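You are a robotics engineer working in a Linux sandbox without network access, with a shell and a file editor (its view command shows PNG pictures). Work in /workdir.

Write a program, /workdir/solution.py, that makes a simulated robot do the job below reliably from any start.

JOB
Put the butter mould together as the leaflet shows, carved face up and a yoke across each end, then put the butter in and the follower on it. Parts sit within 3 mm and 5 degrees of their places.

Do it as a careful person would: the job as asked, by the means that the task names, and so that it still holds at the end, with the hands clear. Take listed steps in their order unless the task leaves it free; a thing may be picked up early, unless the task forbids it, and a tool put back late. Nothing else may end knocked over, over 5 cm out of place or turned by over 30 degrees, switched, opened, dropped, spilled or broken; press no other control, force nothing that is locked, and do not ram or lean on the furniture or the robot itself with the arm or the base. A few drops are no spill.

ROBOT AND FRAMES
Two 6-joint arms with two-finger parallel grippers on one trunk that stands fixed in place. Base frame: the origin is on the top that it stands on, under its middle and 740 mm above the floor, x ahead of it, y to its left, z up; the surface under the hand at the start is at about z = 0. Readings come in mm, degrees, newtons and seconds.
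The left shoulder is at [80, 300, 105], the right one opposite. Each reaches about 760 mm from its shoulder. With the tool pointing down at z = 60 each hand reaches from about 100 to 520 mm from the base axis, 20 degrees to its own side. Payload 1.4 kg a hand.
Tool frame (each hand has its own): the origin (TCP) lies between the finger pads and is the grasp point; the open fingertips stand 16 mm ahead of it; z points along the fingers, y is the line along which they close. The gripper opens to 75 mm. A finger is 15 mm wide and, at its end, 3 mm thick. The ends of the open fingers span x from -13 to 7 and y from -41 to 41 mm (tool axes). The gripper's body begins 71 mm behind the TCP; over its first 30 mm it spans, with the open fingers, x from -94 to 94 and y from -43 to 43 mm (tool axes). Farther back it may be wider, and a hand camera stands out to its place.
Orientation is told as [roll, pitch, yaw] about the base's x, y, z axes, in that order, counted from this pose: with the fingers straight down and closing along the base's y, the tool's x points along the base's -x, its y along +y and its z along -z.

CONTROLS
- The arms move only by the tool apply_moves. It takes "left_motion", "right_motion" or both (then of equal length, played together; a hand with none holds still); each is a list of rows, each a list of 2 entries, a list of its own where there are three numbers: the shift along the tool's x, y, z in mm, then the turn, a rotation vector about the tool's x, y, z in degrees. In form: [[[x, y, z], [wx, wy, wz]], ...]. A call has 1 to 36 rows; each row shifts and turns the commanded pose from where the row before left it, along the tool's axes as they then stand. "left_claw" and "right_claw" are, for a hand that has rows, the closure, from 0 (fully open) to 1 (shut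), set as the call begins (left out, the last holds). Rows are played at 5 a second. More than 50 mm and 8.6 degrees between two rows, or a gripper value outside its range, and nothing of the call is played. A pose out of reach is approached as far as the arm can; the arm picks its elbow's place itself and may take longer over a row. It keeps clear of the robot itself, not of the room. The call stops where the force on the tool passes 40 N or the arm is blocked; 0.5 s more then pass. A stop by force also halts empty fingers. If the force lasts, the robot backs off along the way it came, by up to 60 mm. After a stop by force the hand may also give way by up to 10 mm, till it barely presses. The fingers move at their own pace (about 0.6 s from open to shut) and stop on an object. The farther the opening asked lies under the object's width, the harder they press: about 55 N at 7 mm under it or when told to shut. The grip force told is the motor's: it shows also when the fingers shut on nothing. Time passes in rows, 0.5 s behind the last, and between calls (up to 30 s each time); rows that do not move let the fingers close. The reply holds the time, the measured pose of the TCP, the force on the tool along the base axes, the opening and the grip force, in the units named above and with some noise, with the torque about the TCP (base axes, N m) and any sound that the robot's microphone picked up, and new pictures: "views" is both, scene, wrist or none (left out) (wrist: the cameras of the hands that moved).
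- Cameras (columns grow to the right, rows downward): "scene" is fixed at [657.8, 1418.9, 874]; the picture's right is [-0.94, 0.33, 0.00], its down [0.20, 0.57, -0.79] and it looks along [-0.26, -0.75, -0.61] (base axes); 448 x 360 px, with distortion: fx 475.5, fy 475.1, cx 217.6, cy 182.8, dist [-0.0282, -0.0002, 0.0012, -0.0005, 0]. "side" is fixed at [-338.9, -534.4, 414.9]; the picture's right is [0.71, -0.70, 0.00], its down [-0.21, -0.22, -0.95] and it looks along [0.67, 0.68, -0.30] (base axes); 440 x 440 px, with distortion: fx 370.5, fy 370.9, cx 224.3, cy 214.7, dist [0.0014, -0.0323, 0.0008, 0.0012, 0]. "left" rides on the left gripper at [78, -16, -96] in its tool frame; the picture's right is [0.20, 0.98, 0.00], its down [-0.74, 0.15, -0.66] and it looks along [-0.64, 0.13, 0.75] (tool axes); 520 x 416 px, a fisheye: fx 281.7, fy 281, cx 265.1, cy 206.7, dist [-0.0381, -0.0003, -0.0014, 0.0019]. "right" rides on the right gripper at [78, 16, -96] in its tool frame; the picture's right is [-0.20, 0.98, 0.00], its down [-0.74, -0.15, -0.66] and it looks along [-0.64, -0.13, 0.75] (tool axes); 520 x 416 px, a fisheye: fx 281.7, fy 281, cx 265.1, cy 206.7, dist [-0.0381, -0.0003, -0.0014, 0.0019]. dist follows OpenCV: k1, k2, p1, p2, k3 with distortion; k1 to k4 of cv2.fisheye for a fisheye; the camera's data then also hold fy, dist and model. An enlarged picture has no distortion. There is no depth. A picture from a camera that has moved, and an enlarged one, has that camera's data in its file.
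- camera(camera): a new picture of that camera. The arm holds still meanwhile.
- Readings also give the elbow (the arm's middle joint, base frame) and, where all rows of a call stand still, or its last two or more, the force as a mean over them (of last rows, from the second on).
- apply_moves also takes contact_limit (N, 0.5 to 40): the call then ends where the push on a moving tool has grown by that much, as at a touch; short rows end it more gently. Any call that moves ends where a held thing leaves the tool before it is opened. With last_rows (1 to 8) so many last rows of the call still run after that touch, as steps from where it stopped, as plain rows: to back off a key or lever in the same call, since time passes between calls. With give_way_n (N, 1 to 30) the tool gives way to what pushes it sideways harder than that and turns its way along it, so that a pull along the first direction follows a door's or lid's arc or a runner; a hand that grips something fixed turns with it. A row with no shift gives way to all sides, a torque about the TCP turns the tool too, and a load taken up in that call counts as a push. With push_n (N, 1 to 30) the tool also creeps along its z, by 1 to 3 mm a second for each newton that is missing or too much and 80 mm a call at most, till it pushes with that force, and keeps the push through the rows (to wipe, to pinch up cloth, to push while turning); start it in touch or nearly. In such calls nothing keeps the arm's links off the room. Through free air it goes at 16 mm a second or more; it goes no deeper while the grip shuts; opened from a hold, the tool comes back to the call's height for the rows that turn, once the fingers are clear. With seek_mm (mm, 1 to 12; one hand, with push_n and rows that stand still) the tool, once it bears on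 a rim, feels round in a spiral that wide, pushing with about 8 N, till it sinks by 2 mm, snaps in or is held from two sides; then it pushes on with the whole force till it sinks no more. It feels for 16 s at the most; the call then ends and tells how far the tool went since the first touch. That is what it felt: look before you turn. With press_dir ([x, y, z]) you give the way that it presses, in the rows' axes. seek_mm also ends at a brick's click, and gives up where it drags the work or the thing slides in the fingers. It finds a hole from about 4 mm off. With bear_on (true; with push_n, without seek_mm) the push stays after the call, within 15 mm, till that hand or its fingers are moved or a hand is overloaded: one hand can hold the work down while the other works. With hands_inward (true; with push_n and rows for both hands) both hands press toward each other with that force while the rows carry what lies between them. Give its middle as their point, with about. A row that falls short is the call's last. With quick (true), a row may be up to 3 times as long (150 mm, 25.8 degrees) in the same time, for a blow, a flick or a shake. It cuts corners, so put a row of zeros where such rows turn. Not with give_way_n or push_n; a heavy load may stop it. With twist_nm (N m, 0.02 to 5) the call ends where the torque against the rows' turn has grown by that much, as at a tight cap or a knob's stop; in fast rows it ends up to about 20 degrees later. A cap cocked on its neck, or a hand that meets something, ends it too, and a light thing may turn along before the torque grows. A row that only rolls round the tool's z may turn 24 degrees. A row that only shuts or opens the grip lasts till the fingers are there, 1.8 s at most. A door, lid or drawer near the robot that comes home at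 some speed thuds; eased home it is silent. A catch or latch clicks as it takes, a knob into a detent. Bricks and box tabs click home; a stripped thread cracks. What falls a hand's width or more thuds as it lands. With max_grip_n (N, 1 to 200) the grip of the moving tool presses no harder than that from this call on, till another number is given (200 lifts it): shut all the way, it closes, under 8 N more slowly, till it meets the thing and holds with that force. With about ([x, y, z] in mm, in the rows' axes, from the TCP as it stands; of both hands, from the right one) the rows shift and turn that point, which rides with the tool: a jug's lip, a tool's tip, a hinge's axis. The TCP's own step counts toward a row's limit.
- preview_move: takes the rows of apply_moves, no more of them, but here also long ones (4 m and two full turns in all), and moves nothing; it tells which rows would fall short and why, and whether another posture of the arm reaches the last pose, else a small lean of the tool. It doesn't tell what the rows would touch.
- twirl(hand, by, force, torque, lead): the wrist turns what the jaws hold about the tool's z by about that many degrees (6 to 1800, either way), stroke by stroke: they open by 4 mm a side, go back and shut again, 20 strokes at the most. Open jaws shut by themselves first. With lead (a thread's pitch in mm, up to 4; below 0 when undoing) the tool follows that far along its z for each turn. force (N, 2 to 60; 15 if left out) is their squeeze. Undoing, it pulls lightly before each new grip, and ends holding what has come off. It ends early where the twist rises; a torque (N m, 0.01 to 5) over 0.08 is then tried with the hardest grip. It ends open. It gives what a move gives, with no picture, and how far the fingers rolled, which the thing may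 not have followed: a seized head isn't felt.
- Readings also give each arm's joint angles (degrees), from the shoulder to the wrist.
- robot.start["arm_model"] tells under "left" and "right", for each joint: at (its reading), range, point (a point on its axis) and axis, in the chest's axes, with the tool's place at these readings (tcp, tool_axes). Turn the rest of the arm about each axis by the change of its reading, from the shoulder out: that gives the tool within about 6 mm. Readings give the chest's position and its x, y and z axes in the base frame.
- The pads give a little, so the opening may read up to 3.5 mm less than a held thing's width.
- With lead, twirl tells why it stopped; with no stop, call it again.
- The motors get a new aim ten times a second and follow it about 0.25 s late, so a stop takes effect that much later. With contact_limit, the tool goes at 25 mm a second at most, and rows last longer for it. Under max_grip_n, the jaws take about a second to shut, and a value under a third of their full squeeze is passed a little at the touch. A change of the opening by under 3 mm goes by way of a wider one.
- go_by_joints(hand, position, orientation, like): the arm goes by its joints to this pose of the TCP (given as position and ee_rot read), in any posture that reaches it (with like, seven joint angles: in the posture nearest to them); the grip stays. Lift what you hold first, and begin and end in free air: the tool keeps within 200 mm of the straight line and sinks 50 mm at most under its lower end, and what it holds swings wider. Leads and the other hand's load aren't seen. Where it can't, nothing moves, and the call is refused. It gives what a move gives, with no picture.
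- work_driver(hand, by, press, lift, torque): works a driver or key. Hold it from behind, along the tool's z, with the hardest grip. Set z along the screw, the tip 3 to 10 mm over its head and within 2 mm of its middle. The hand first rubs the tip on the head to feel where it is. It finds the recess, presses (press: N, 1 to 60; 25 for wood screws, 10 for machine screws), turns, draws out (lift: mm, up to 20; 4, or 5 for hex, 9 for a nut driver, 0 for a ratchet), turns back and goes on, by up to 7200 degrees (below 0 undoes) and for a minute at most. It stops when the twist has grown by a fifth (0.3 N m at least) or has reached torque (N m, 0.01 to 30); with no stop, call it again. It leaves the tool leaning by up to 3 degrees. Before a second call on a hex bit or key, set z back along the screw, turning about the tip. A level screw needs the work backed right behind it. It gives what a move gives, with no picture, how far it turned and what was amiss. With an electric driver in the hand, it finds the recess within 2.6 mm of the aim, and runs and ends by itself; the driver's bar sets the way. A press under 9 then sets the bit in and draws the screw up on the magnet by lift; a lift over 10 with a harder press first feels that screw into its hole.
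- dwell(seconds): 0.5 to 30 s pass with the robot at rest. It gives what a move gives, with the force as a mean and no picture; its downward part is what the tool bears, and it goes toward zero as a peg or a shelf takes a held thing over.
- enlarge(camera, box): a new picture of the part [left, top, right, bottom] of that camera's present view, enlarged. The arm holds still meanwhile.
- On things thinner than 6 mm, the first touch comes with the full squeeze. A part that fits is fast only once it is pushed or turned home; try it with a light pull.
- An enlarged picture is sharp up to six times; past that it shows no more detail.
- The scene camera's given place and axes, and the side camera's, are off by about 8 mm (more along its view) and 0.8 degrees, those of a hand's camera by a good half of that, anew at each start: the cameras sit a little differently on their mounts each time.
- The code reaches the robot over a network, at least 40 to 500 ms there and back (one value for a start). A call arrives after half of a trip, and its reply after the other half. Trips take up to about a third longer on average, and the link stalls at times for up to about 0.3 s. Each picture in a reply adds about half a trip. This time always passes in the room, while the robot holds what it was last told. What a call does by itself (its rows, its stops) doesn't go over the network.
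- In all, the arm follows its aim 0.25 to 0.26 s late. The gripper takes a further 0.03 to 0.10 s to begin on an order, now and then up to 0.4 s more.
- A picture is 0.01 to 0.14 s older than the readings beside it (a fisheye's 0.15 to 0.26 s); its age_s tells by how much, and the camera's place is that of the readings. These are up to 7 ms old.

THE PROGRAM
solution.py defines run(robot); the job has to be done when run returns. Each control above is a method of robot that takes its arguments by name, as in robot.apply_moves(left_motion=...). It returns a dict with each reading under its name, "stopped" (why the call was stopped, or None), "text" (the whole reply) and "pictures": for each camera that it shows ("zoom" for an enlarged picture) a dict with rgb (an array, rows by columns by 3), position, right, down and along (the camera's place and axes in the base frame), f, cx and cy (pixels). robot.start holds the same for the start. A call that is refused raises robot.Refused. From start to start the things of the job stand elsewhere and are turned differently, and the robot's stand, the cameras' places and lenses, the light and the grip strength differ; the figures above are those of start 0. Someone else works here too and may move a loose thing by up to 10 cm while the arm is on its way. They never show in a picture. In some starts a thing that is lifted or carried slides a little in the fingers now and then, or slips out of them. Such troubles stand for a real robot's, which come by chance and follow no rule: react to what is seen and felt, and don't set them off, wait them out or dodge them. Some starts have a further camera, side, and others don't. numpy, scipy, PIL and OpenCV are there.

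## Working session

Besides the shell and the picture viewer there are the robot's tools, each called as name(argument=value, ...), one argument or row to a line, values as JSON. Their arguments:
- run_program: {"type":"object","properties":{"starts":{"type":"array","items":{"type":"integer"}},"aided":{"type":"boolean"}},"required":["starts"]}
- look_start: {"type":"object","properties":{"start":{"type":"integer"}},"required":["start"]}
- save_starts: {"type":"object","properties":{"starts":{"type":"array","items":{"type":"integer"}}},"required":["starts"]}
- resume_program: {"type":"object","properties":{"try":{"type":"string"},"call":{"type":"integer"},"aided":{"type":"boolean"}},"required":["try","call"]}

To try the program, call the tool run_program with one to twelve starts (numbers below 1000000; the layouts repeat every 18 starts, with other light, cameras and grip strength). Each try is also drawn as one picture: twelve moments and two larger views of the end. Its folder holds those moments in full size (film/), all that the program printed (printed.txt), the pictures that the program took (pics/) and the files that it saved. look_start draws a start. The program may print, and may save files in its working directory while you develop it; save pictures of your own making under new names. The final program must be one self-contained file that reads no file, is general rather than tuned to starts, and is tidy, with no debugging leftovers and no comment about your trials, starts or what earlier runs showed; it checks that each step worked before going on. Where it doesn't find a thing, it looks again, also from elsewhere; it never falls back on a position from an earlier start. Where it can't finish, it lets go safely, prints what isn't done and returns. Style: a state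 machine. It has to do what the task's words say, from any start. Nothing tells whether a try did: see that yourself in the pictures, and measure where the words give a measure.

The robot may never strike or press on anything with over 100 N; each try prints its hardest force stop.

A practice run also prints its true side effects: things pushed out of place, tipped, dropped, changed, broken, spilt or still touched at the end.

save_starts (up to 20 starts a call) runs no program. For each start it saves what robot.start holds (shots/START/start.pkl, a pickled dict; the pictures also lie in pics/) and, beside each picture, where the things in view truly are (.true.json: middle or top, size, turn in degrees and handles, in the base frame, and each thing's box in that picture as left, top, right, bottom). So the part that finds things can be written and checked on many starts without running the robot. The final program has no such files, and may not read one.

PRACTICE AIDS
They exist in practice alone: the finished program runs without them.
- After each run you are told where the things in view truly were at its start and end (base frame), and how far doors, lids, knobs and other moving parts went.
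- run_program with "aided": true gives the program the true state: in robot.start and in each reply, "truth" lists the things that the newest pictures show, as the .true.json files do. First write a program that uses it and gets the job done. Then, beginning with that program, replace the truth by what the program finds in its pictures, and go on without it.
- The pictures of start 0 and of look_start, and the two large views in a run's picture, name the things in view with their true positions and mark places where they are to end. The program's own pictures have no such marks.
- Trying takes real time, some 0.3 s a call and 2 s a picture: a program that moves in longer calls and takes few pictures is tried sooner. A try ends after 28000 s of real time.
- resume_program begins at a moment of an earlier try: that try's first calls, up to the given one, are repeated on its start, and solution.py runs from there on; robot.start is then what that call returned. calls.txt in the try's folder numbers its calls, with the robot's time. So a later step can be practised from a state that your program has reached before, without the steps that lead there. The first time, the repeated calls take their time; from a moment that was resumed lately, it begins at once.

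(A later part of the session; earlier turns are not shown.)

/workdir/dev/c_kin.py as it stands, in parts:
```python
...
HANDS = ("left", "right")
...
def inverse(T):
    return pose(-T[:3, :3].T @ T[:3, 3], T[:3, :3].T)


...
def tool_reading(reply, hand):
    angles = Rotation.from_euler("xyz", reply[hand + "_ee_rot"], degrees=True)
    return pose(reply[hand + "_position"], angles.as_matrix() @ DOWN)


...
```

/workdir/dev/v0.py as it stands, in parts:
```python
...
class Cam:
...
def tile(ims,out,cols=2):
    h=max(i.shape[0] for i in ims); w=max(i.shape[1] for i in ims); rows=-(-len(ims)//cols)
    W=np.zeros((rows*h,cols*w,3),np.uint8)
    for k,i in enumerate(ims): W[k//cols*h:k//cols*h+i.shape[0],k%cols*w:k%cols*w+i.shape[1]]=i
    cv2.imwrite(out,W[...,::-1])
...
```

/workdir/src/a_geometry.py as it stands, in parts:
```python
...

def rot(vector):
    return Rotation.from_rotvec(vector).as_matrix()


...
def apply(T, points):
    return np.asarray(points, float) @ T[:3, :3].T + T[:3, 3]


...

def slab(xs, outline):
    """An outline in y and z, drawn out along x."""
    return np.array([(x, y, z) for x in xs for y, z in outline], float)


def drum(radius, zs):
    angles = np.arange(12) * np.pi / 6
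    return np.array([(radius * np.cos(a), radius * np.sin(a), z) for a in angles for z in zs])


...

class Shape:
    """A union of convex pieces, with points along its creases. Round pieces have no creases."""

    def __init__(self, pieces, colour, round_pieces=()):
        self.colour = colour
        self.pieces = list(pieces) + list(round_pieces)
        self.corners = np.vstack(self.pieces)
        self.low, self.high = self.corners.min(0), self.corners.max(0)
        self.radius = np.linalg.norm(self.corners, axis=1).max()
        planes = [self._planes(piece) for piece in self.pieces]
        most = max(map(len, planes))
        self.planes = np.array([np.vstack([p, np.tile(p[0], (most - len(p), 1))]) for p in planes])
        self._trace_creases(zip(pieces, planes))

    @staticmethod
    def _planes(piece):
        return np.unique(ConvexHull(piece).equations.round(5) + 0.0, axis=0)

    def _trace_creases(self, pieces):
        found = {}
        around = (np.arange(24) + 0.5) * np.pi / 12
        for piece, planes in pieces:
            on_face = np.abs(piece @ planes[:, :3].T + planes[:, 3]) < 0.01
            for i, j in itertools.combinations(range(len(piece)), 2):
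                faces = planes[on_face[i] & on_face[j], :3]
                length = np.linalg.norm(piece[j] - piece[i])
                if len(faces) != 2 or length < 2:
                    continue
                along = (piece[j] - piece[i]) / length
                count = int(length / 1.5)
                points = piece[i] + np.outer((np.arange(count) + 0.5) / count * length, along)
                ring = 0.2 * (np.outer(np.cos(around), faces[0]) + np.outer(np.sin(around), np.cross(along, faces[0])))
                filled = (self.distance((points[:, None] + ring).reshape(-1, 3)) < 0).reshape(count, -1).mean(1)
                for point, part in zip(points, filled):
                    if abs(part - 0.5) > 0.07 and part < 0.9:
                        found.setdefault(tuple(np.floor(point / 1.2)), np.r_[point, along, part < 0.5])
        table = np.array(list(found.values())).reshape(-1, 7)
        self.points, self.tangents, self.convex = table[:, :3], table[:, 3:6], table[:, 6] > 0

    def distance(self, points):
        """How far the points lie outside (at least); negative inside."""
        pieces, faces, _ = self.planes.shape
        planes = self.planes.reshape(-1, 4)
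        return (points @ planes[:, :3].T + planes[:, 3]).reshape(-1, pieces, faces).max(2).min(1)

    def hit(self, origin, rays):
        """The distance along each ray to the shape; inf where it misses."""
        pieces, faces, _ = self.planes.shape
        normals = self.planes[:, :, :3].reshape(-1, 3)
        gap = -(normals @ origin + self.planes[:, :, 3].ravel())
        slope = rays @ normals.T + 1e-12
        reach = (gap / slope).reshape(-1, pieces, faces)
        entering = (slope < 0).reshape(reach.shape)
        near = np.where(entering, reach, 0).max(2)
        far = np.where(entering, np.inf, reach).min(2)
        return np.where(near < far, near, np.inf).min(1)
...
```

View /workdir/dev/m1.png

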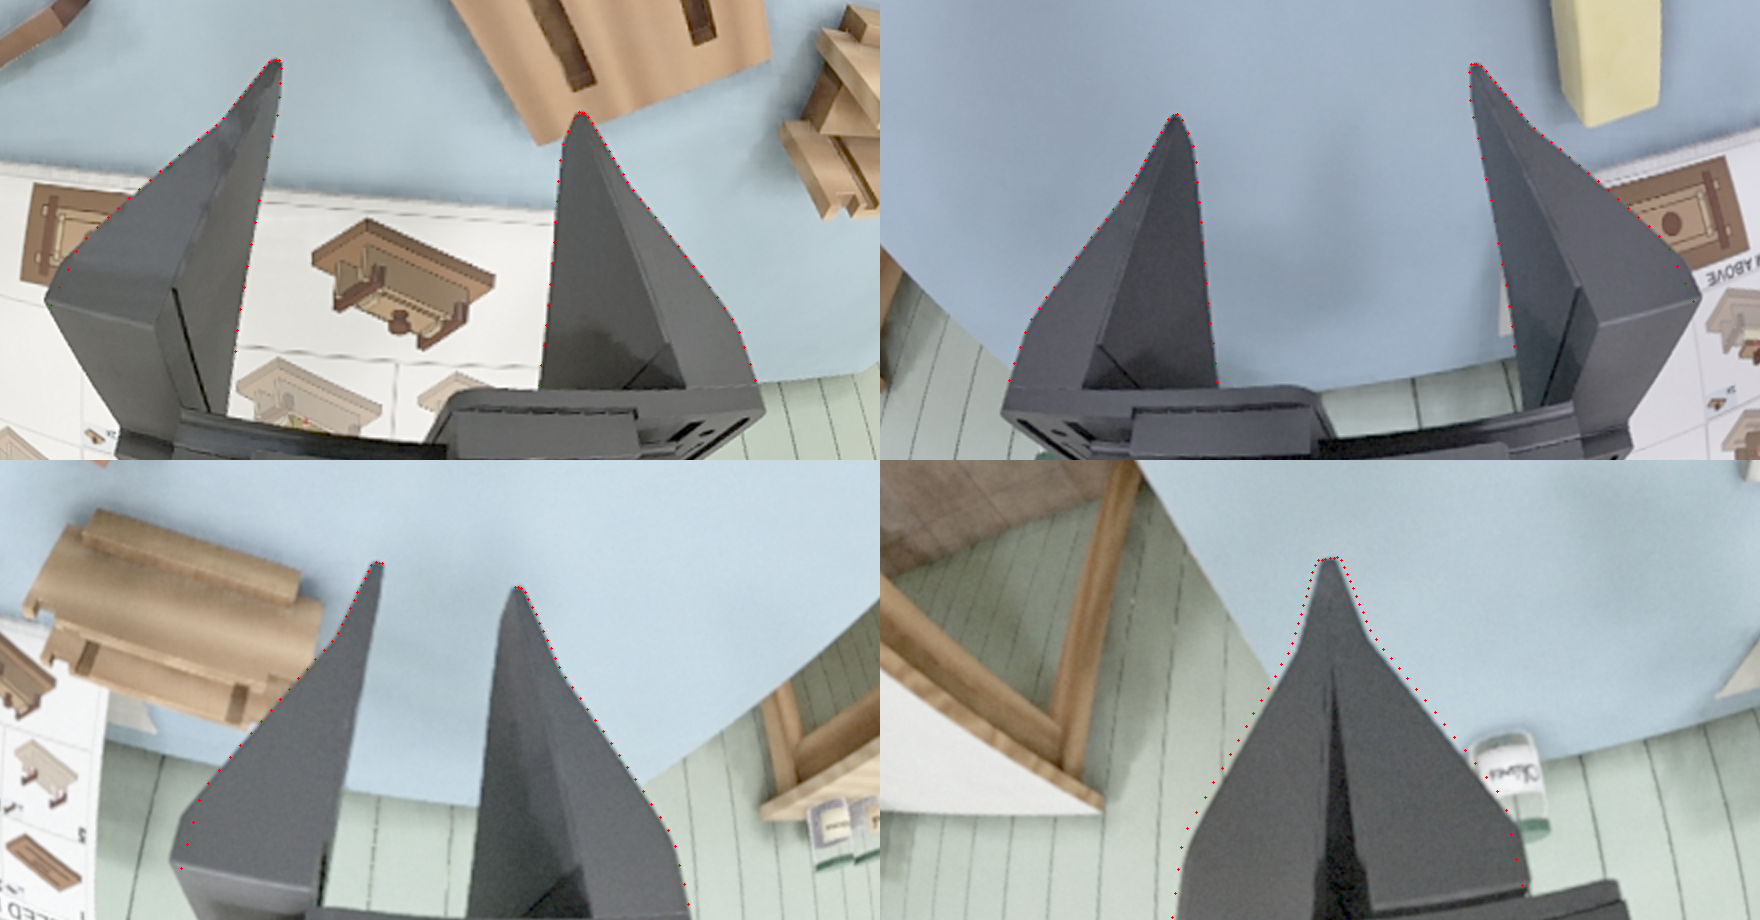

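```bash
cd /workdir/dev; cat > t1.py <<'E'
from v0 import *
import c_kin
for s in range(18):
    st=pickle.load(open(f'/workdir/shots/{s}/start.pkl','rb')); o=[]
    for h in HANDS:
        p=st['pictures'][h]; im=p['rgb'].astype(float); m=(im[...,2]>im[...,0]+12)&(im.sum(2)>150)
        M=inverse(c_kin.tool_reading(st,h))@Cam(p).T
        o.append('%s %s f%.0f %s table %s'%(p.get('model'),p['rgb'].shape[:2],p['f'],M[:3,3].round(1),np.median(im[m],0) if m.any() else None))
    print(s,' | '.join(o))
print(p.keys(), st['arm_model']['left']['range'])
log=pickle.load(open('/workdir/runs/006_start10/log.pkl','rb'))
for nm,k,r in log:
    if nm=='preview_move': print({a:b for a,b in r.items() if a!='pictures'})
E
timeout 100 python3 t1.py; grep -a '^(' ../runs/006_start10/printed.txt | cut -c1-130
```

```text
0 fisheye (416, 520) f282 [ 78.6 -15.7 -96.9] table [124. 148. 159.] | fisheye (416, 520) f282 [ 77.9  15.8 -95.5] table [122. 146. 157.]
1 fisheye (416, 520) f282 [ 78.5 -15.4 -96.7] table [106. 128. 144.] | fisheye (416, 520) f282 [ 77.7  16.1 -95.5] table [ 98. 117. 124.]
2 fisheye (416, 520) f282 [ 77.8 -16.7 -96.9] table [ 92. 115. 136.] | fisheye (416, 520) f282 [ 78.4  16.3 -95.7] table [ 98. 118. 143.]
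3 fisheye (416, 520) f282 [ 78.8 -15.7 -96.6] table [152. 176. 194.] | fisheye (416, 520) f282 [ 77.9  15.9 -95.9] table [138. 164. 185.]
4 fisheye (416, 520) f282 [ 77.5 -16.5 -96.7] table [136. 165. 185.] | fisheye (416, 520) f282 [ 78.3  16.2 -95.8] table [117. 144. 161.]
5 fisheye (416, 520) f282 [ 79.4 -16.7 -96.4] table [107. 128. 143.] | fisheye (416, 520) f282 [ 78.2  16.8 -95.9] table [114. 138. 156.]
6 fisheye (416, 520) f282 [ 77.5 -16.8 -96.8] table [163. 193. 214.] | fisheye (416, 520) f282 [ 78.7  15.9 -95.8] table [121. 143. 157.]
7 fisheye (416, 520) f282 [ 78.8 -15.8 -97.2] table [125. 142. 150.] | fisheye (416, 520) f282 [ 77.7  16.3 -95.8] table [134. 155. 164.]
8 fisheye (416, 520) f282 [ 77.5 -16.1 -96.9] table [138. 160. 178.] | fisheye (416, 520) f282 [ 78.4  15.9 -95.9] table [131. 149. 156.]
9 fisheye (416, 520) f282 [ 79.  -16.3 -97.3] table [114. 132. 143.] | fisheye (416, 520) f282 [ 77.8  16.6 -96. ] table [110. 139. 157.]
10 fisheye (416, 520) f282 [ 79.6 -15.9 -96.7] table [131. 146. 152.] | fisheye (416, 520) f282 [ 77.7  16.3 -95.5] table [137. 154. 163.]
11 fisheye (416, 520) f282 [ 78.  -16.9 -96.8] table [105. 128. 143.] | fisheye (416, 520) f282 [ 78.8  16.6 -95.6] table [111. 136. 151.]
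12 fisheye (416, 520) f282 [ 77.7 -16.6 -97.1] table [128. 146. 164.] | fisheye (416, 520) f282 [ 78.8  16.1 -95.8] table [130. 159. 184.]
13 fisheye (416, 520) f282 [ 78.6 -16.9 -97.1] table [107. 133. 151.] | fisheye (416, 520) f282 [ 78.6  16.6 -95.6] table [ 93. 117. 133.]
14 fisheye (416, 520) f282 [ 78.8 -16.6 -96.9] table [136. 158. 165.] | fisheye (416, 520) f282 [ 78.4  16.9 -96. ] table [131. 156. 170.]
15 fisheye (416, 520) f282 [ 78.9 -16.7 -96.9] table [100. 121. 138.] | fisheye (416, 520) f282 [ 77.9  16.4 -95.7] table [ 97. 119. 136.]
16 fisheye (416, 520) f282 [ 78.1 -15.6 -97.2] table [110. 133. 148.] | fisheye (416, 520) f282 [ 78.   16.1 -95.8] table [101. 119. 131.]
17 fisheye (416, 520) f282 [ 78.4 -16.7 -96.9] table [137. 167. 186.] | fisheye (416, 520) f282 [ 78.2  16.5 -95.6] table [106. 131. 147.]
dict_keys(['position', 'right', 'down', 'along', 'f', 'cx', 'cy', 'fy', 'dist', 'model', 'age_s', 'rgb']) [[-148.0, 173.0], [-88.0, 118.0], [0.0, 0.0], [2.0, 175.0], [-88.0, 88.0], [2.0, 178.0], [-118.0, 118.0]]
{'stopped': None, 'text': "left hand would fall short: row 1 (row 1: the arm would meet the robot's body; short by 28.0 mm and 1.0 degrees; no clear posture reaches the last pose from here; it does with the tool turned by [0.0, 15.0, 0.0] degrees about the base axes)", 'left hand would fall short': "row 1 (row 1: the arm would meet the robot's body; short by 28.0 mm and 1.0 degrees; no clear posture reaches the last pose from here; it does with the tool turned by [0.0, 15.0, 0.0] degrees about the base axes)", 'truth': [{'name': 'mould base', 'centre': [298.0, 138.0, 11.0], 'size': [230.0, 130.0, 22.0], 'yaw': -90.0, 'tilt': 0, 'foot_top_z': [0.0, 22.0]}, {'name': 'carved print block', 'centre': [263.0, 332.0, 10.0], 'size': [98.0, 49.0, 19.0],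 'yaw': -9.0, 'tilt': 0, 'foot_top_z': [0.0, 19.0]}, {'name': 'side board', 'centre': [447.0, 356.0, 42.0], 'size': [180.0, 12.0, 67.0], 'yaw': -96.0, 'tilt': 0, 'foot_top_z': [8.0, 75.0]}, {'name': 'end board', 'centre': [265.0, -87.0, 44.0], 'size': [10.0, 59.0, 72.0], 'yaw': -84.0, 'tilt': 0, 'foot_top_z': [8.0, 80.0]}, {'name': 'dark yoke', 'centre': [478.0, -125.0, 16.0], 'size': [14.0, 102.0, 32.0], 'yaw': 48.0, 'tilt': 0, 'foot_top_z': [0.0, 32.0]}, {'name': 'side board', 'centre': [383.0, 363.0, 42.0], 'size': [180.0, 12.0, 67.0], 'yaw': 84.0, 'tilt': 0, 'foot_top_z': [8.0, 75.0]}, {'name': 'end board', 'centre': [259.0, -27.0, 44.0], 'size': [10.0, 59.0, 72.0], 'yaw': -84.0, 'tilt': 0, 'foot_top_z': [8.0, 80.0]}, {'name': 'dark yoke', 'centre': [448.0, 5.0, 16.0], 'size': [14.0, 102.0, 32.0], 'yaw': 95.0, 'tilt': 0, 'foot_top_z': [0.0, 32.0]}, {'name': 'block of cold butter', 'centre': [208.0, -254.0, 18.0], 'size': [96.0, 47.0, 36.0], 'yaw': 117.0, 'tilt': 0, 'foot_top_z': [0.0, 36.0]}, {'name': 'follower with a knob', 'centre': [328.0, 608.0, 21.0], 'size': [98.0, 49.0, 42.0], 'yaw': 154.0, 'tilt': 0, 'foot_top_z': [0.0, 42.0]}, {'name': 'side board holder', 'centre': [415.0, 360.0, 11.0], 'size': [140.0, 104.0, 22.0], 'yaw': -96.0, 'tilt': 0, 'foot_top_z': [0.0, 22.0]}, {'name': 'marble slab', 'centre': [315.0, -195.0, 5.0], 'size': [80.0, 130.0, 10.0], 'yaw': -90.0, 'tilt': 0, 'foot_top_z': [0.0, 10.0]}, {'name': 'end board holder', 'centre': [262.0, -57.0, 11.0], 'size': [100.0, 50.0, 22.0], 'yaw': -84.0, 'tilt': 0, 'foot_top_z': [0.0, 22.0]}, {'name': 'leaflet', 'centre': [655.0, 80.0, 133.0], 'size': [420.0, 193.0, 265.0], 'yaw': -90.0, 'tilt': 0, 'foot_top_z': [0.0, 265.0]}, {'name': 'chives jar', 'centre': [733.0, -385.0, 55.0], 'size': [72.0, 72.0, 110.0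], 'yaw': -102.0, 'tilt': 0, 'foot_top_z': [0.0, 110.0]}, {'name': 'dairy salt jar', 'centre': [745.0, -485.0, 55.0], 'size': [72.0, 72.0, 110.0], 'yaw': -82.0, 'tilt': 0, 'foot_top_z': [0.0, 110.0]}]}
{'stopped': None, 'text': 'left hand would fall short: row 1 (row 1: joint 6 at its end (1 is at the shoulder); short by 34.0 mm and 9.0 degrees; no clear posture reaches the last pose from here; it does with the tool turned by [-21.0, 21.0, 0.0] degrees about the base axes)', 'left hand would fall short': 'row 1 (row 1: joint 6 at its end (1 is at the shoulder); short by 34.0 mm and 9.0 degrees; no clear posture reaches the last pose from here; it does with the tool turned by [-21.0, 21.0, 0.0] degrees about the base axes)', 'truth': [{'name': 'mould base', 'centre': [298.0, 138.0, 11.0], 'size': [230.0, 130.0, 22.0], 'yaw': -90.0, 'tilt': 0, 'foot_top_z': [0.0, 22.0]}, {'name': 'carved print block', 'centre': [263.0, 332.0, 10.0], 'size': [98.0, 49.0, 19.0], 'yaw': -9.0, 'tilt': 0, 'foot_top_z': [0.0, 19.0]}, {'name': 'side board', 'centre': [447.0, 356.0, 42.0], 'size': [180.0, 12.0, 67.0], 'yaw': -96.0, 'tilt': 0, 'foot_top_z': [8.0, 75.0]}, {'name': 'end board', 'centre': [265.0, -87.0, 44.0], 'size': [10.0, 59.0, 72.0], 'yaw': -84.0, 'tilt': 0, 'foot_top_z': [8.0, 80.0]}, {'name': 'dark yoke', 'centre': [478.0, -125.0, 16.0], 'size': [14.0, 102.0, 32.0], 'yaw': 48.0, 'tilt': 0, 'foot_top_z': [0.0, 32.0]}, {'name': 'side board', 'centre': [383.0, 363.0, 42.0], 'size': [180.0, 12.0, 67.0], 'yaw': 84.0, 'tilt': 0, 'foot_top_z': [8.0, 75.0]}, {'name': 'end board', 'centre': [259.0, -27.0, 44.0], 'size': [10.0, 59.0, 72.0], 'yaw': -84.0, 'tilt': 0, 'foot_top_z': [8.0, 80.0]}, {'name': 'dark yoke', 'centre': [448.0, 5.0, 16.0], 'size': [14.0, 102.0, 32.0], 'yaw': 95.0, 'tilt':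 0, 'foot_top_z': [0.0, 32.0]}, {'name': 'block of cold butter', 'centre': [208.0, -254.0, 18.0], 'size': [96.0, 47.0, 36.0], 'yaw': 117.0, 'tilt': 0, 'foot_top_z': [0.0, 36.0]}, {'name': 'follower with a knob', 'centre': [328.0, 608.0, 21.0], 'size': [98.0, 49.0, 42.0], 'yaw': 154.0, 'tilt': 0, 'foot_top_z': [0.0, 42.0]}, {'name': 'side board holder', 'centre': [415.0, 360.0, 11.0], 'size': [140.0, 104.0, 22.0], 'yaw': -96.0, 'tilt': 0, 'foot_top_z': [0.0, 22.0]}, {'name': 'marble slab', 'centre': [315.0, -195.0, 5.0], 'size': [80.0, 130.0, 10.0], 'yaw': -90.0, 'tilt': 0, 'foot_top_z': [0.0, 10.0]}, {'name': 'end board holder', 'centre': [262.0, -57.0, 11.0], 'size': [100.0, 50.0, 22.0], 'yaw': -84.0, 'tilt': 0, 'foot_top_z': [0.0, 22.0]}, {'name': 'leaflet', 'centre': [655.0, 80.0, 133.0], 'size': [420.0, 193.0, 265.0], 'yaw': -90.0, 'tilt': 0, 'foot_top_z': [0.0, 265.0]}, {'name': 'chives jar', 'centre': [733.0, -385.0, 55.0], 'size': [72.0, 72.0, 110.0], 'yaw': -102.0, 'tilt': 0, 'foot_top_z': [0.0, 110.0]}, {'name': 'dairy salt jar', 'centre': [745.0, -485.0, 55.0], 'size': [72.0, 72.0, 110.0], 'yaw': -82.0, 'tilt': 0, 'foot_top_z': [0.0, 110.0]}]}
{'stopped': None, 'text': 'every row is in reach', 'every row is in reach': '', 'truth': [{'name': 'mould base', 'centre': [298.0, 138.0, 11.0], 'size': [230.0, 130.0, 22.0], 'yaw': -90.0, 'tilt': 0, 'foot_top_z': [0.0, 22.0]}, {'name': 'carved print block', 'centre': [263.0, 332.0, 10.0], 'size': [98.0, 49.0, 19.0], 'yaw': -9.0, 'tilt': 0, 'foot_top_z': [0.0, 19.0]}, {'name': 'side board', 'centre': [447.0, 356.0, 42.0], 'size': [180.0, 12.0, 67.0], 'yaw': -96.0, 'tilt': 0, 'foot_top_z': [8.0, 75.0]}, {'name': 'end board', 'centre': [265.0, -87.0, 44.0], 'size': [10.0, 59.0, 72.0], 'yaw': -84.0, 'tilt': 0, 'foot_top_z':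 [8.0, 80.0]}, {'name': 'dark yoke', 'centre': [478.0, -125.0, 16.0], 'size': [14.0, 102.0, 32.0], 'yaw': 48.0, 'tilt': 0, 'foot_top_z': [0.0, 32.0]}, {'name': 'side board', 'centre': [383.0, 363.0, 42.0], 'size': [180.0, 12.0, 67.0], 'yaw': 84.0, 'tilt': 0, 'foot_top_z': [8.0, 75.0]}, {'name': 'end board', 'centre': [259.0, -27.0, 44.0], 'size': [10.0, 59.0, 72.0], 'yaw': -84.0, 'tilt': 0, 'foot_top_z': [8.0, 80.0]}, {'name': 'dark yoke', 'centre': [448.0, 5.0, 16.0], 'size': [14.0, 102.0, 32.0], 'yaw': 95.0, 'tilt': 0, 'foot_top_z': [0.0, 32.0]}, {'name': 'block of cold butter', 'centre': [208.0, -254.0, 18.0], 'size': [96.0, 47.0, 36.0], 'yaw': 117.0, 'tilt': 0, 'foot_top_z': [0.0, 36.0]}, {'name': 'follower with a knob', 'centre': [328.0, 608.0, 21.0], 'size': [98.0, 49.0, 42.0], 'yaw': 154.0, 'tilt': 0, 'foot_top_z': [0.0, 42.0]}, {'name': 'side board holder', 'centre': [415.0, 360.0, 11.0], 'size': [140.0, 104.0, 22.0], 'yaw': -96.0, 'tilt': 0, 'foot_top_z': [0.0, 22.0]}, {'name': 'marble slab', 'centre': [315.0, -195.0, 5.0], 'size': [80.0, 130.0, 10.0], 'yaw': -90.0, 'tilt': 0, 'foot_top_z': [0.0, 10.0]}, {'name': 'end board holder', 'centre': [262.0, -57.0, 11.0], 'size': [100.0, 50.0, 22.0], 'yaw': -84.0, 'tilt': 0, 'foot_top_z': [0.0, 22.0]}, {'name': 'leaflet', 'centre': [655.0, 80.0, 133.0], 'size': [420.0, 193.0, 265.0], 'yaw': -90.0, 'tilt': 0, 'foot_top_z': [0.0, 265.0]}, {'name': 'chives jar', 'centre': [733.0, -385.0, 55.0], 'size': [72.0, 72.0, 110.0], 'yaw': -102.0, 'tilt': 0, 'foot_top_z': [0.0, 110.0]}, {'name': 'dairy salt jar', 'centre': [745.0, -485.0, 55.0], 'size': [72.0, 72.0, 110.0], 'yaw': -82.0, 'tilt': 0, 'foot_top_z': [0.0, 110.0]}]}
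{'stopped': None, 'text': 'every row is in reach', 'every row is in reach': '', 'truth': [{'name': 'mould base', 'centre': [298.0, 138.0, 11.0], 'size': [230.0, 130.0, 22.0], 'yaw': -90.0, 'tilt': 0, 'foot_top_z': [0.0, 22.0]}, {'name': 'carved print block', 'centre': [263.0, 332.0, 10.0], 'size': [98.0, 49.0, 19.0], 'yaw': -9.0, 'tilt': 0, 'foot_top_z': [0.0, 19.0]}, {'name': 'side board', 'centre': [447.0, 356.0, 42.0], 'size': [180.0, 12.0, 67.0], 'yaw': -96.0, 'tilt': 0, 'foot_top_z': [8.0, 75.0]}, {'name': 'end board', 'centre': [265.0, -87.0, 44.0], 'size': [10.0, 59.0, 72.0], 'yaw': -84.0, 'tilt': 0, 'foot_top_z': [8.0, 80.0]}, {'name': 'dark yoke', 'centre': [478.0, -125.0, 16.0], 'size': [14.0, 102.0, 32.0], 'yaw': 48.0, 'tilt': 0, 'foot_top_z': [0.0, 32.0]}, {'name': 'side board', 'centre': [383.0, 363.0, 42.0], 'size': [180.0, 12.0, 67.0], 'yaw': 84.0, 'tilt': 0, 'foot_top_z': [8.0, 75.0]}, {'name': 'end board', 'centre': [259.0, -27.0, 44.0], 'size': [10.0, 59.0, 72.0], 'yaw': -84.0, 'tilt': 0, 'foot_top_z': [8.0, 80.0]}, {'name': 'dark yoke', 'centre': [448.0, 5.0, 16.0], 'size': [14.0, 102.0, 32.0], 'yaw': 95.0, 'tilt': 0, 'foot_top_z': [0.0, 32.0]}, {'name': 'block of cold butter', 'centre': [208.0, -254.0, 18.0], 'size': [96.0, 47.0, 36.0], 'yaw': 117.0, 'tilt': 0, 'foot_top_z': [0.0, 36.0]}, {'name': 'follower with a knob', 'centre': [328.0, 608.0, 21.0], 'size': [98.0, 49.0, 42.0], 'yaw': 154.0, 'tilt': 0, 'foot_top_z': [0.0, 42.0]}, {'name': 'side board holder', 'centre': [415.0, 360.0, 11.0], 'size': [140.0, 104.0, 22.0], 'yaw': -96.0, 'tilt': 0, 'foot_top_z': [0.0, 22.0]}, {'name': 'marble slab', 'centre': [315.0, -195.0, 5.0], 'size': [80.0, 130.0, 10.0], 'yaw': -90.0, 'tilt': 0, 'foot_top_z': [0.0, 10.0]}, {'name': 'end board holder', 'centre': [262.0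, -57.0, 11.0], 'size': [100.0, 50.0, 22.0], 'yaw': -84.0, 'tilt': 0, 'foot_top_z': [0.0, 22.0]}, {'name': 'leaflet', 'centre': [655.0, 80.0, 133.0], 'size': [420.0, 193.0, 265.0], 'yaw': -90.0, 'tilt': 0, 'foot_top_z': [0.0, 265.0]}, {'name': 'chives jar', 'centre': [733.0, -385.0, 55.0], 'size': [72.0, 72.0, 110.0], 'yaw': -102.0, 'tilt': 0, 'foot_top_z': [0.0, 110.0]}, {'name': 'dairy salt jar', 'centre': [745.0, -485.0, 55.0], 'size': [72.0, 72.0, 110.0], 'yaw': -82.0, 'tilt': 0, 'foot_top_z': [0.0, 110.0]}]}
{'stopped': None, 'text': 'every row is in reach', 'every row is in reach': '', 'truth': [{'name': 'mould base', 'centre': [298.0, 138.0, 11.0], 'size': [230.0, 130.0, 22.0], 'yaw': -90.0, 'tilt': 0, 'foot_top_z': [0.0, 22.0]}, {'name': 'carved print block', 'centre': [263.0, 332.0, 10.0], 'size': [98.0, 49.0, 19.0], 'yaw': -9.0, 'tilt': 0, 'foot_top_z': [0.0, 19.0]}, {'name': 'side board', 'centre': [447.0, 356.0, 42.0], 'size': [180.0, 12.0, 67.0], 'yaw': -96.0, 'tilt': 0, 'foot_top_z': [8.0, 75.0]}, {'name': 'end board', 'centre': [265.0, -87.0, 44.0], 'size': [10.0, 59.0, 72.0], 'yaw': -84.0, 'tilt': 0, 'foot_top_z': [8.0, 80.0]}, {'name': 'dark yoke', 'centre': [478.0, -125.0, 16.0], 'size': [14.0, 102.0, 32.0], 'yaw': 48.0, 'tilt': 0, 'foot_top_z': [0.0, 32.0]}, {'name': 'side board', 'centre': [383.0, 363.0, 42.0], 'size': [180.0, 12.0, 67.0], 'yaw': 84.0, 'tilt': 0, 'foot_top_z': [8.0, 75.0]}, {'name': 'end board', 'centre': [259.0, -27.0, 44.0], 'size': [10.0, 59.0, 72.0], 'yaw': -84.0, 'tilt': 0, 'foot_top_z': [8.0, 80.0]}, {'name': 'dark yoke', 'centre': [448.0, 5.0, 16.0], 'size': [14.0, 102.0, 32.0], 'yaw': 95.0, 'tilt': 0, 'foot_top_z': [0.0, 32.0]}, {'name': 'block of cold butter', 'centre': [208.0, -254.0, 18.0], 'size': [96.0, 47.0, 36.0], 'yaw':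 117.0, 'tilt': 0, 'foot_top_z': [0.0, 36.0]}, {'name': 'follower with a knob', 'centre': [328.0, 608.0, 21.0], 'size': [98.0, 49.0, 42.0], 'yaw': 154.0, 'tilt': 0, 'foot_top_z': [0.0, 42.0]}, {'name': 'side board holder', 'centre': [415.0, 360.0, 11.0], 'size': [140.0, 104.0, 22.0], 'yaw': -96.0, 'tilt': 0, 'foot_top_z': [0.0, 22.0]}, {'name': 'marble slab', 'centre': [315.0, -195.0, 5.0], 'size': [80.0, 130.0, 10.0], 'yaw': -90.0, 'tilt': 0, 'foot_top_z': [0.0, 10.0]}, {'name': 'end board holder', 'centre': [262.0, -57.0, 11.0], 'size': [100.0, 50.0, 22.0], 'yaw': -84.0, 'tilt': 0, 'foot_top_z': [0.0, 22.0]}, {'name': 'leaflet', 'centre': [655.0, 80.0, 133.0], 'size': [420.0, 193.0, 265.0], 'yaw': -90.0, 'tilt': 0, 'foot_top_z': [0.0, 265.0]}, {'name': 'chives jar', 'centre': [733.0, -385.0, 55.0], 'size': [72.0, 72.0, 110.0], 'yaw': -102.0, 'tilt': 0, 'foot_top_z': [0.0, 110.0]}, {'name': 'dairy salt jar', 'centre': [745.0, -485.0, 55.0], 'size': [72.0, 72.0, 110.0], 'yaw': -82.0, 'tilt': 0, 'foot_top_z': [0.0, 110.0]}]}
(140, 250, 20, 0) (array([ 21.91020986, -28.68499916, 150.04473842,  58.64026073,
(150, 150, 20, 90) (array([ 49.59315067, -27.1295588 , 149.29015623,  57.83940257,
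(100, 0, 60, 0) (array([ 74.33121241,  10.37558853, 108.16550019,  61.45891128,
(140, 430, 20, 90) (array([-65.2905365 , -12.93953057, 140.54055033,  52.39898024,
(140, 430, 20, -30) (array([-42.43071578, -21.13853058, 146.02134242,  55.11718816,
```

```bash
cd /workdir/src; python3 - <<'E'
s=open('a_geometry.py').read()
i=s.index('class Shape:'); j=s.index('    def distance(self')
new='''class Shape:
    """A union of convex pieces, given by their planes, with points along its creases."""

    def __init__(self, planes, corners, creases):
        most = max(map(len, planes))
        self.planes = np.array([np.vstack([p, np.tile(p[0], (most - len(p), 1))]) for p in planes])
        self.corners, self.creases = corners, creases
        self.points, self.tangents, self.normals = creases[:, 0], creases[:, 1], creases[:, 2]
        self.low, self.high = corners.min(0), corners.max(0)
        self.middle = (self.low + self.high) / 2
        self.radius = np.linalg.norm(corners, axis=1).max()

    @classmethod
    def of(cls, *pieces, rounded=()):
        """From the corners of each piece. Rounded pieces show no creases."""
        everything = [*pieces, *rounded]
        planes = [np.unique(ConvexHull(piece).equations.round(5) + 0.0, axis=0) for piece in everything]
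        solid = cls(planes, np.vstack(everything), np.zeros((0, 3, 3)))
        creases = {tuple(np.floor(crease[0] / 1.2)): crease
                   for piece, faces in zip(pieces, planes) for crease in solid._creases_of(piece, faces)}
        return cls(planes, solid.corners, np.array(list(creases.values())).reshape(-1, 3, 3))

    @classmethod
    def joined(cls, solids):
        """From (shape, pose) pairs."""
        planes = [faces @ inverse(T) for shape, T in solids for faces in shape.planes]
        creases = [shape.creases @ T[:3, :3].T + np.outer(X, T[:3, 3]) for shape, T in solids]
        return cls(planes, np.vstack([apply(T, shape.corners) for shape, T in solids]), np.vstack(creases))

    def _creases_of(self, piece, planes):
        """Point, tangent and outward direction along those edges of a piece that show on the union."""
        around = (np.arange(24) + 0.5) * np.pi / 12
        on_face = np.abs(piece @ planes[:, :3].T + planes[:, 3]) < 0.01
        for i, j in itertools.combinations(range(len(piece)), 2):
            faces = planes[on_face[i] & on_face[j], :3]
            length = np.linalg.norm(piece[j] - piece[i])
            if len(faces) != 2 or length < 2:
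                continue
            along = (piece[j] - piece[i]) / length
            count = int(length / 1.5)
            points = piece[i] + np.outer((np.arange(count) + 0.5) / count * length, along)
            ring = np.outer(np.cos(around), faces[0]) + np.outer(np.sin(around), np.cross(along, faces[0]))
            inside = (self.distance((points[:, None] + 0.2 * ring).reshape(-1, 3)) < 0).reshape(count, -1)
            for point, filled in zip(points, inside):
                if abs(filled.mean() - 0.5) > 0.07 and 0 < filled.mean() < 0.9:
                    yield np.array([point, along, unit(ring[~filled].mean(0))])

'''
s=s[:i]+new+s[j:]
s=s.replace('''def rot(vector):''','''def unit(vectors):
    return vectors / (np.linalg.norm(vectors, axis=-1, keepdims=True) + 1e-12)


def rot(vector):''')
s=s.replace('''def slab(xs, outline):
    """An outline in y and z, drawn out along x."""
    return np.array([(x, y, z) for x in xs for y, z in outline], float)


''','')
s=s.replace('''def drum(radius, zs):
    angles = np.arange(12) * np.pi / 6
    return np.array([(radius * np.cos(a), radius * np.sin(a), z) for a in angles for z in zs])''','''def drum(*rings):
    """A turned piece from (radius, z) pairs."""
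    angles = np.arange(12) * np.pi / 6
    return np.array([(radius * np.cos(a), radius * np.sin(a), z) for a in angles for radius, z in rings])''')
open('a_geometry.py','w').write(s)
E
cd ../dev; cat > t1.py <<'E'
from v0 import *
ims=[]
log=pickle.load(open('/workdir/runs/006_start2/log.pkl','rb'))
Zs=[l[2]['pictures']['zoom']['rgb'] for l in log if l[0]=='enlarge']
tile([np.clip(Zs[i]*1.3,0,255).astype('u1') for i in(6,7,8,10,11,12)],'m1.png',3)
E
timeout 100 python3 t1.py
```

```text
(no output)
```

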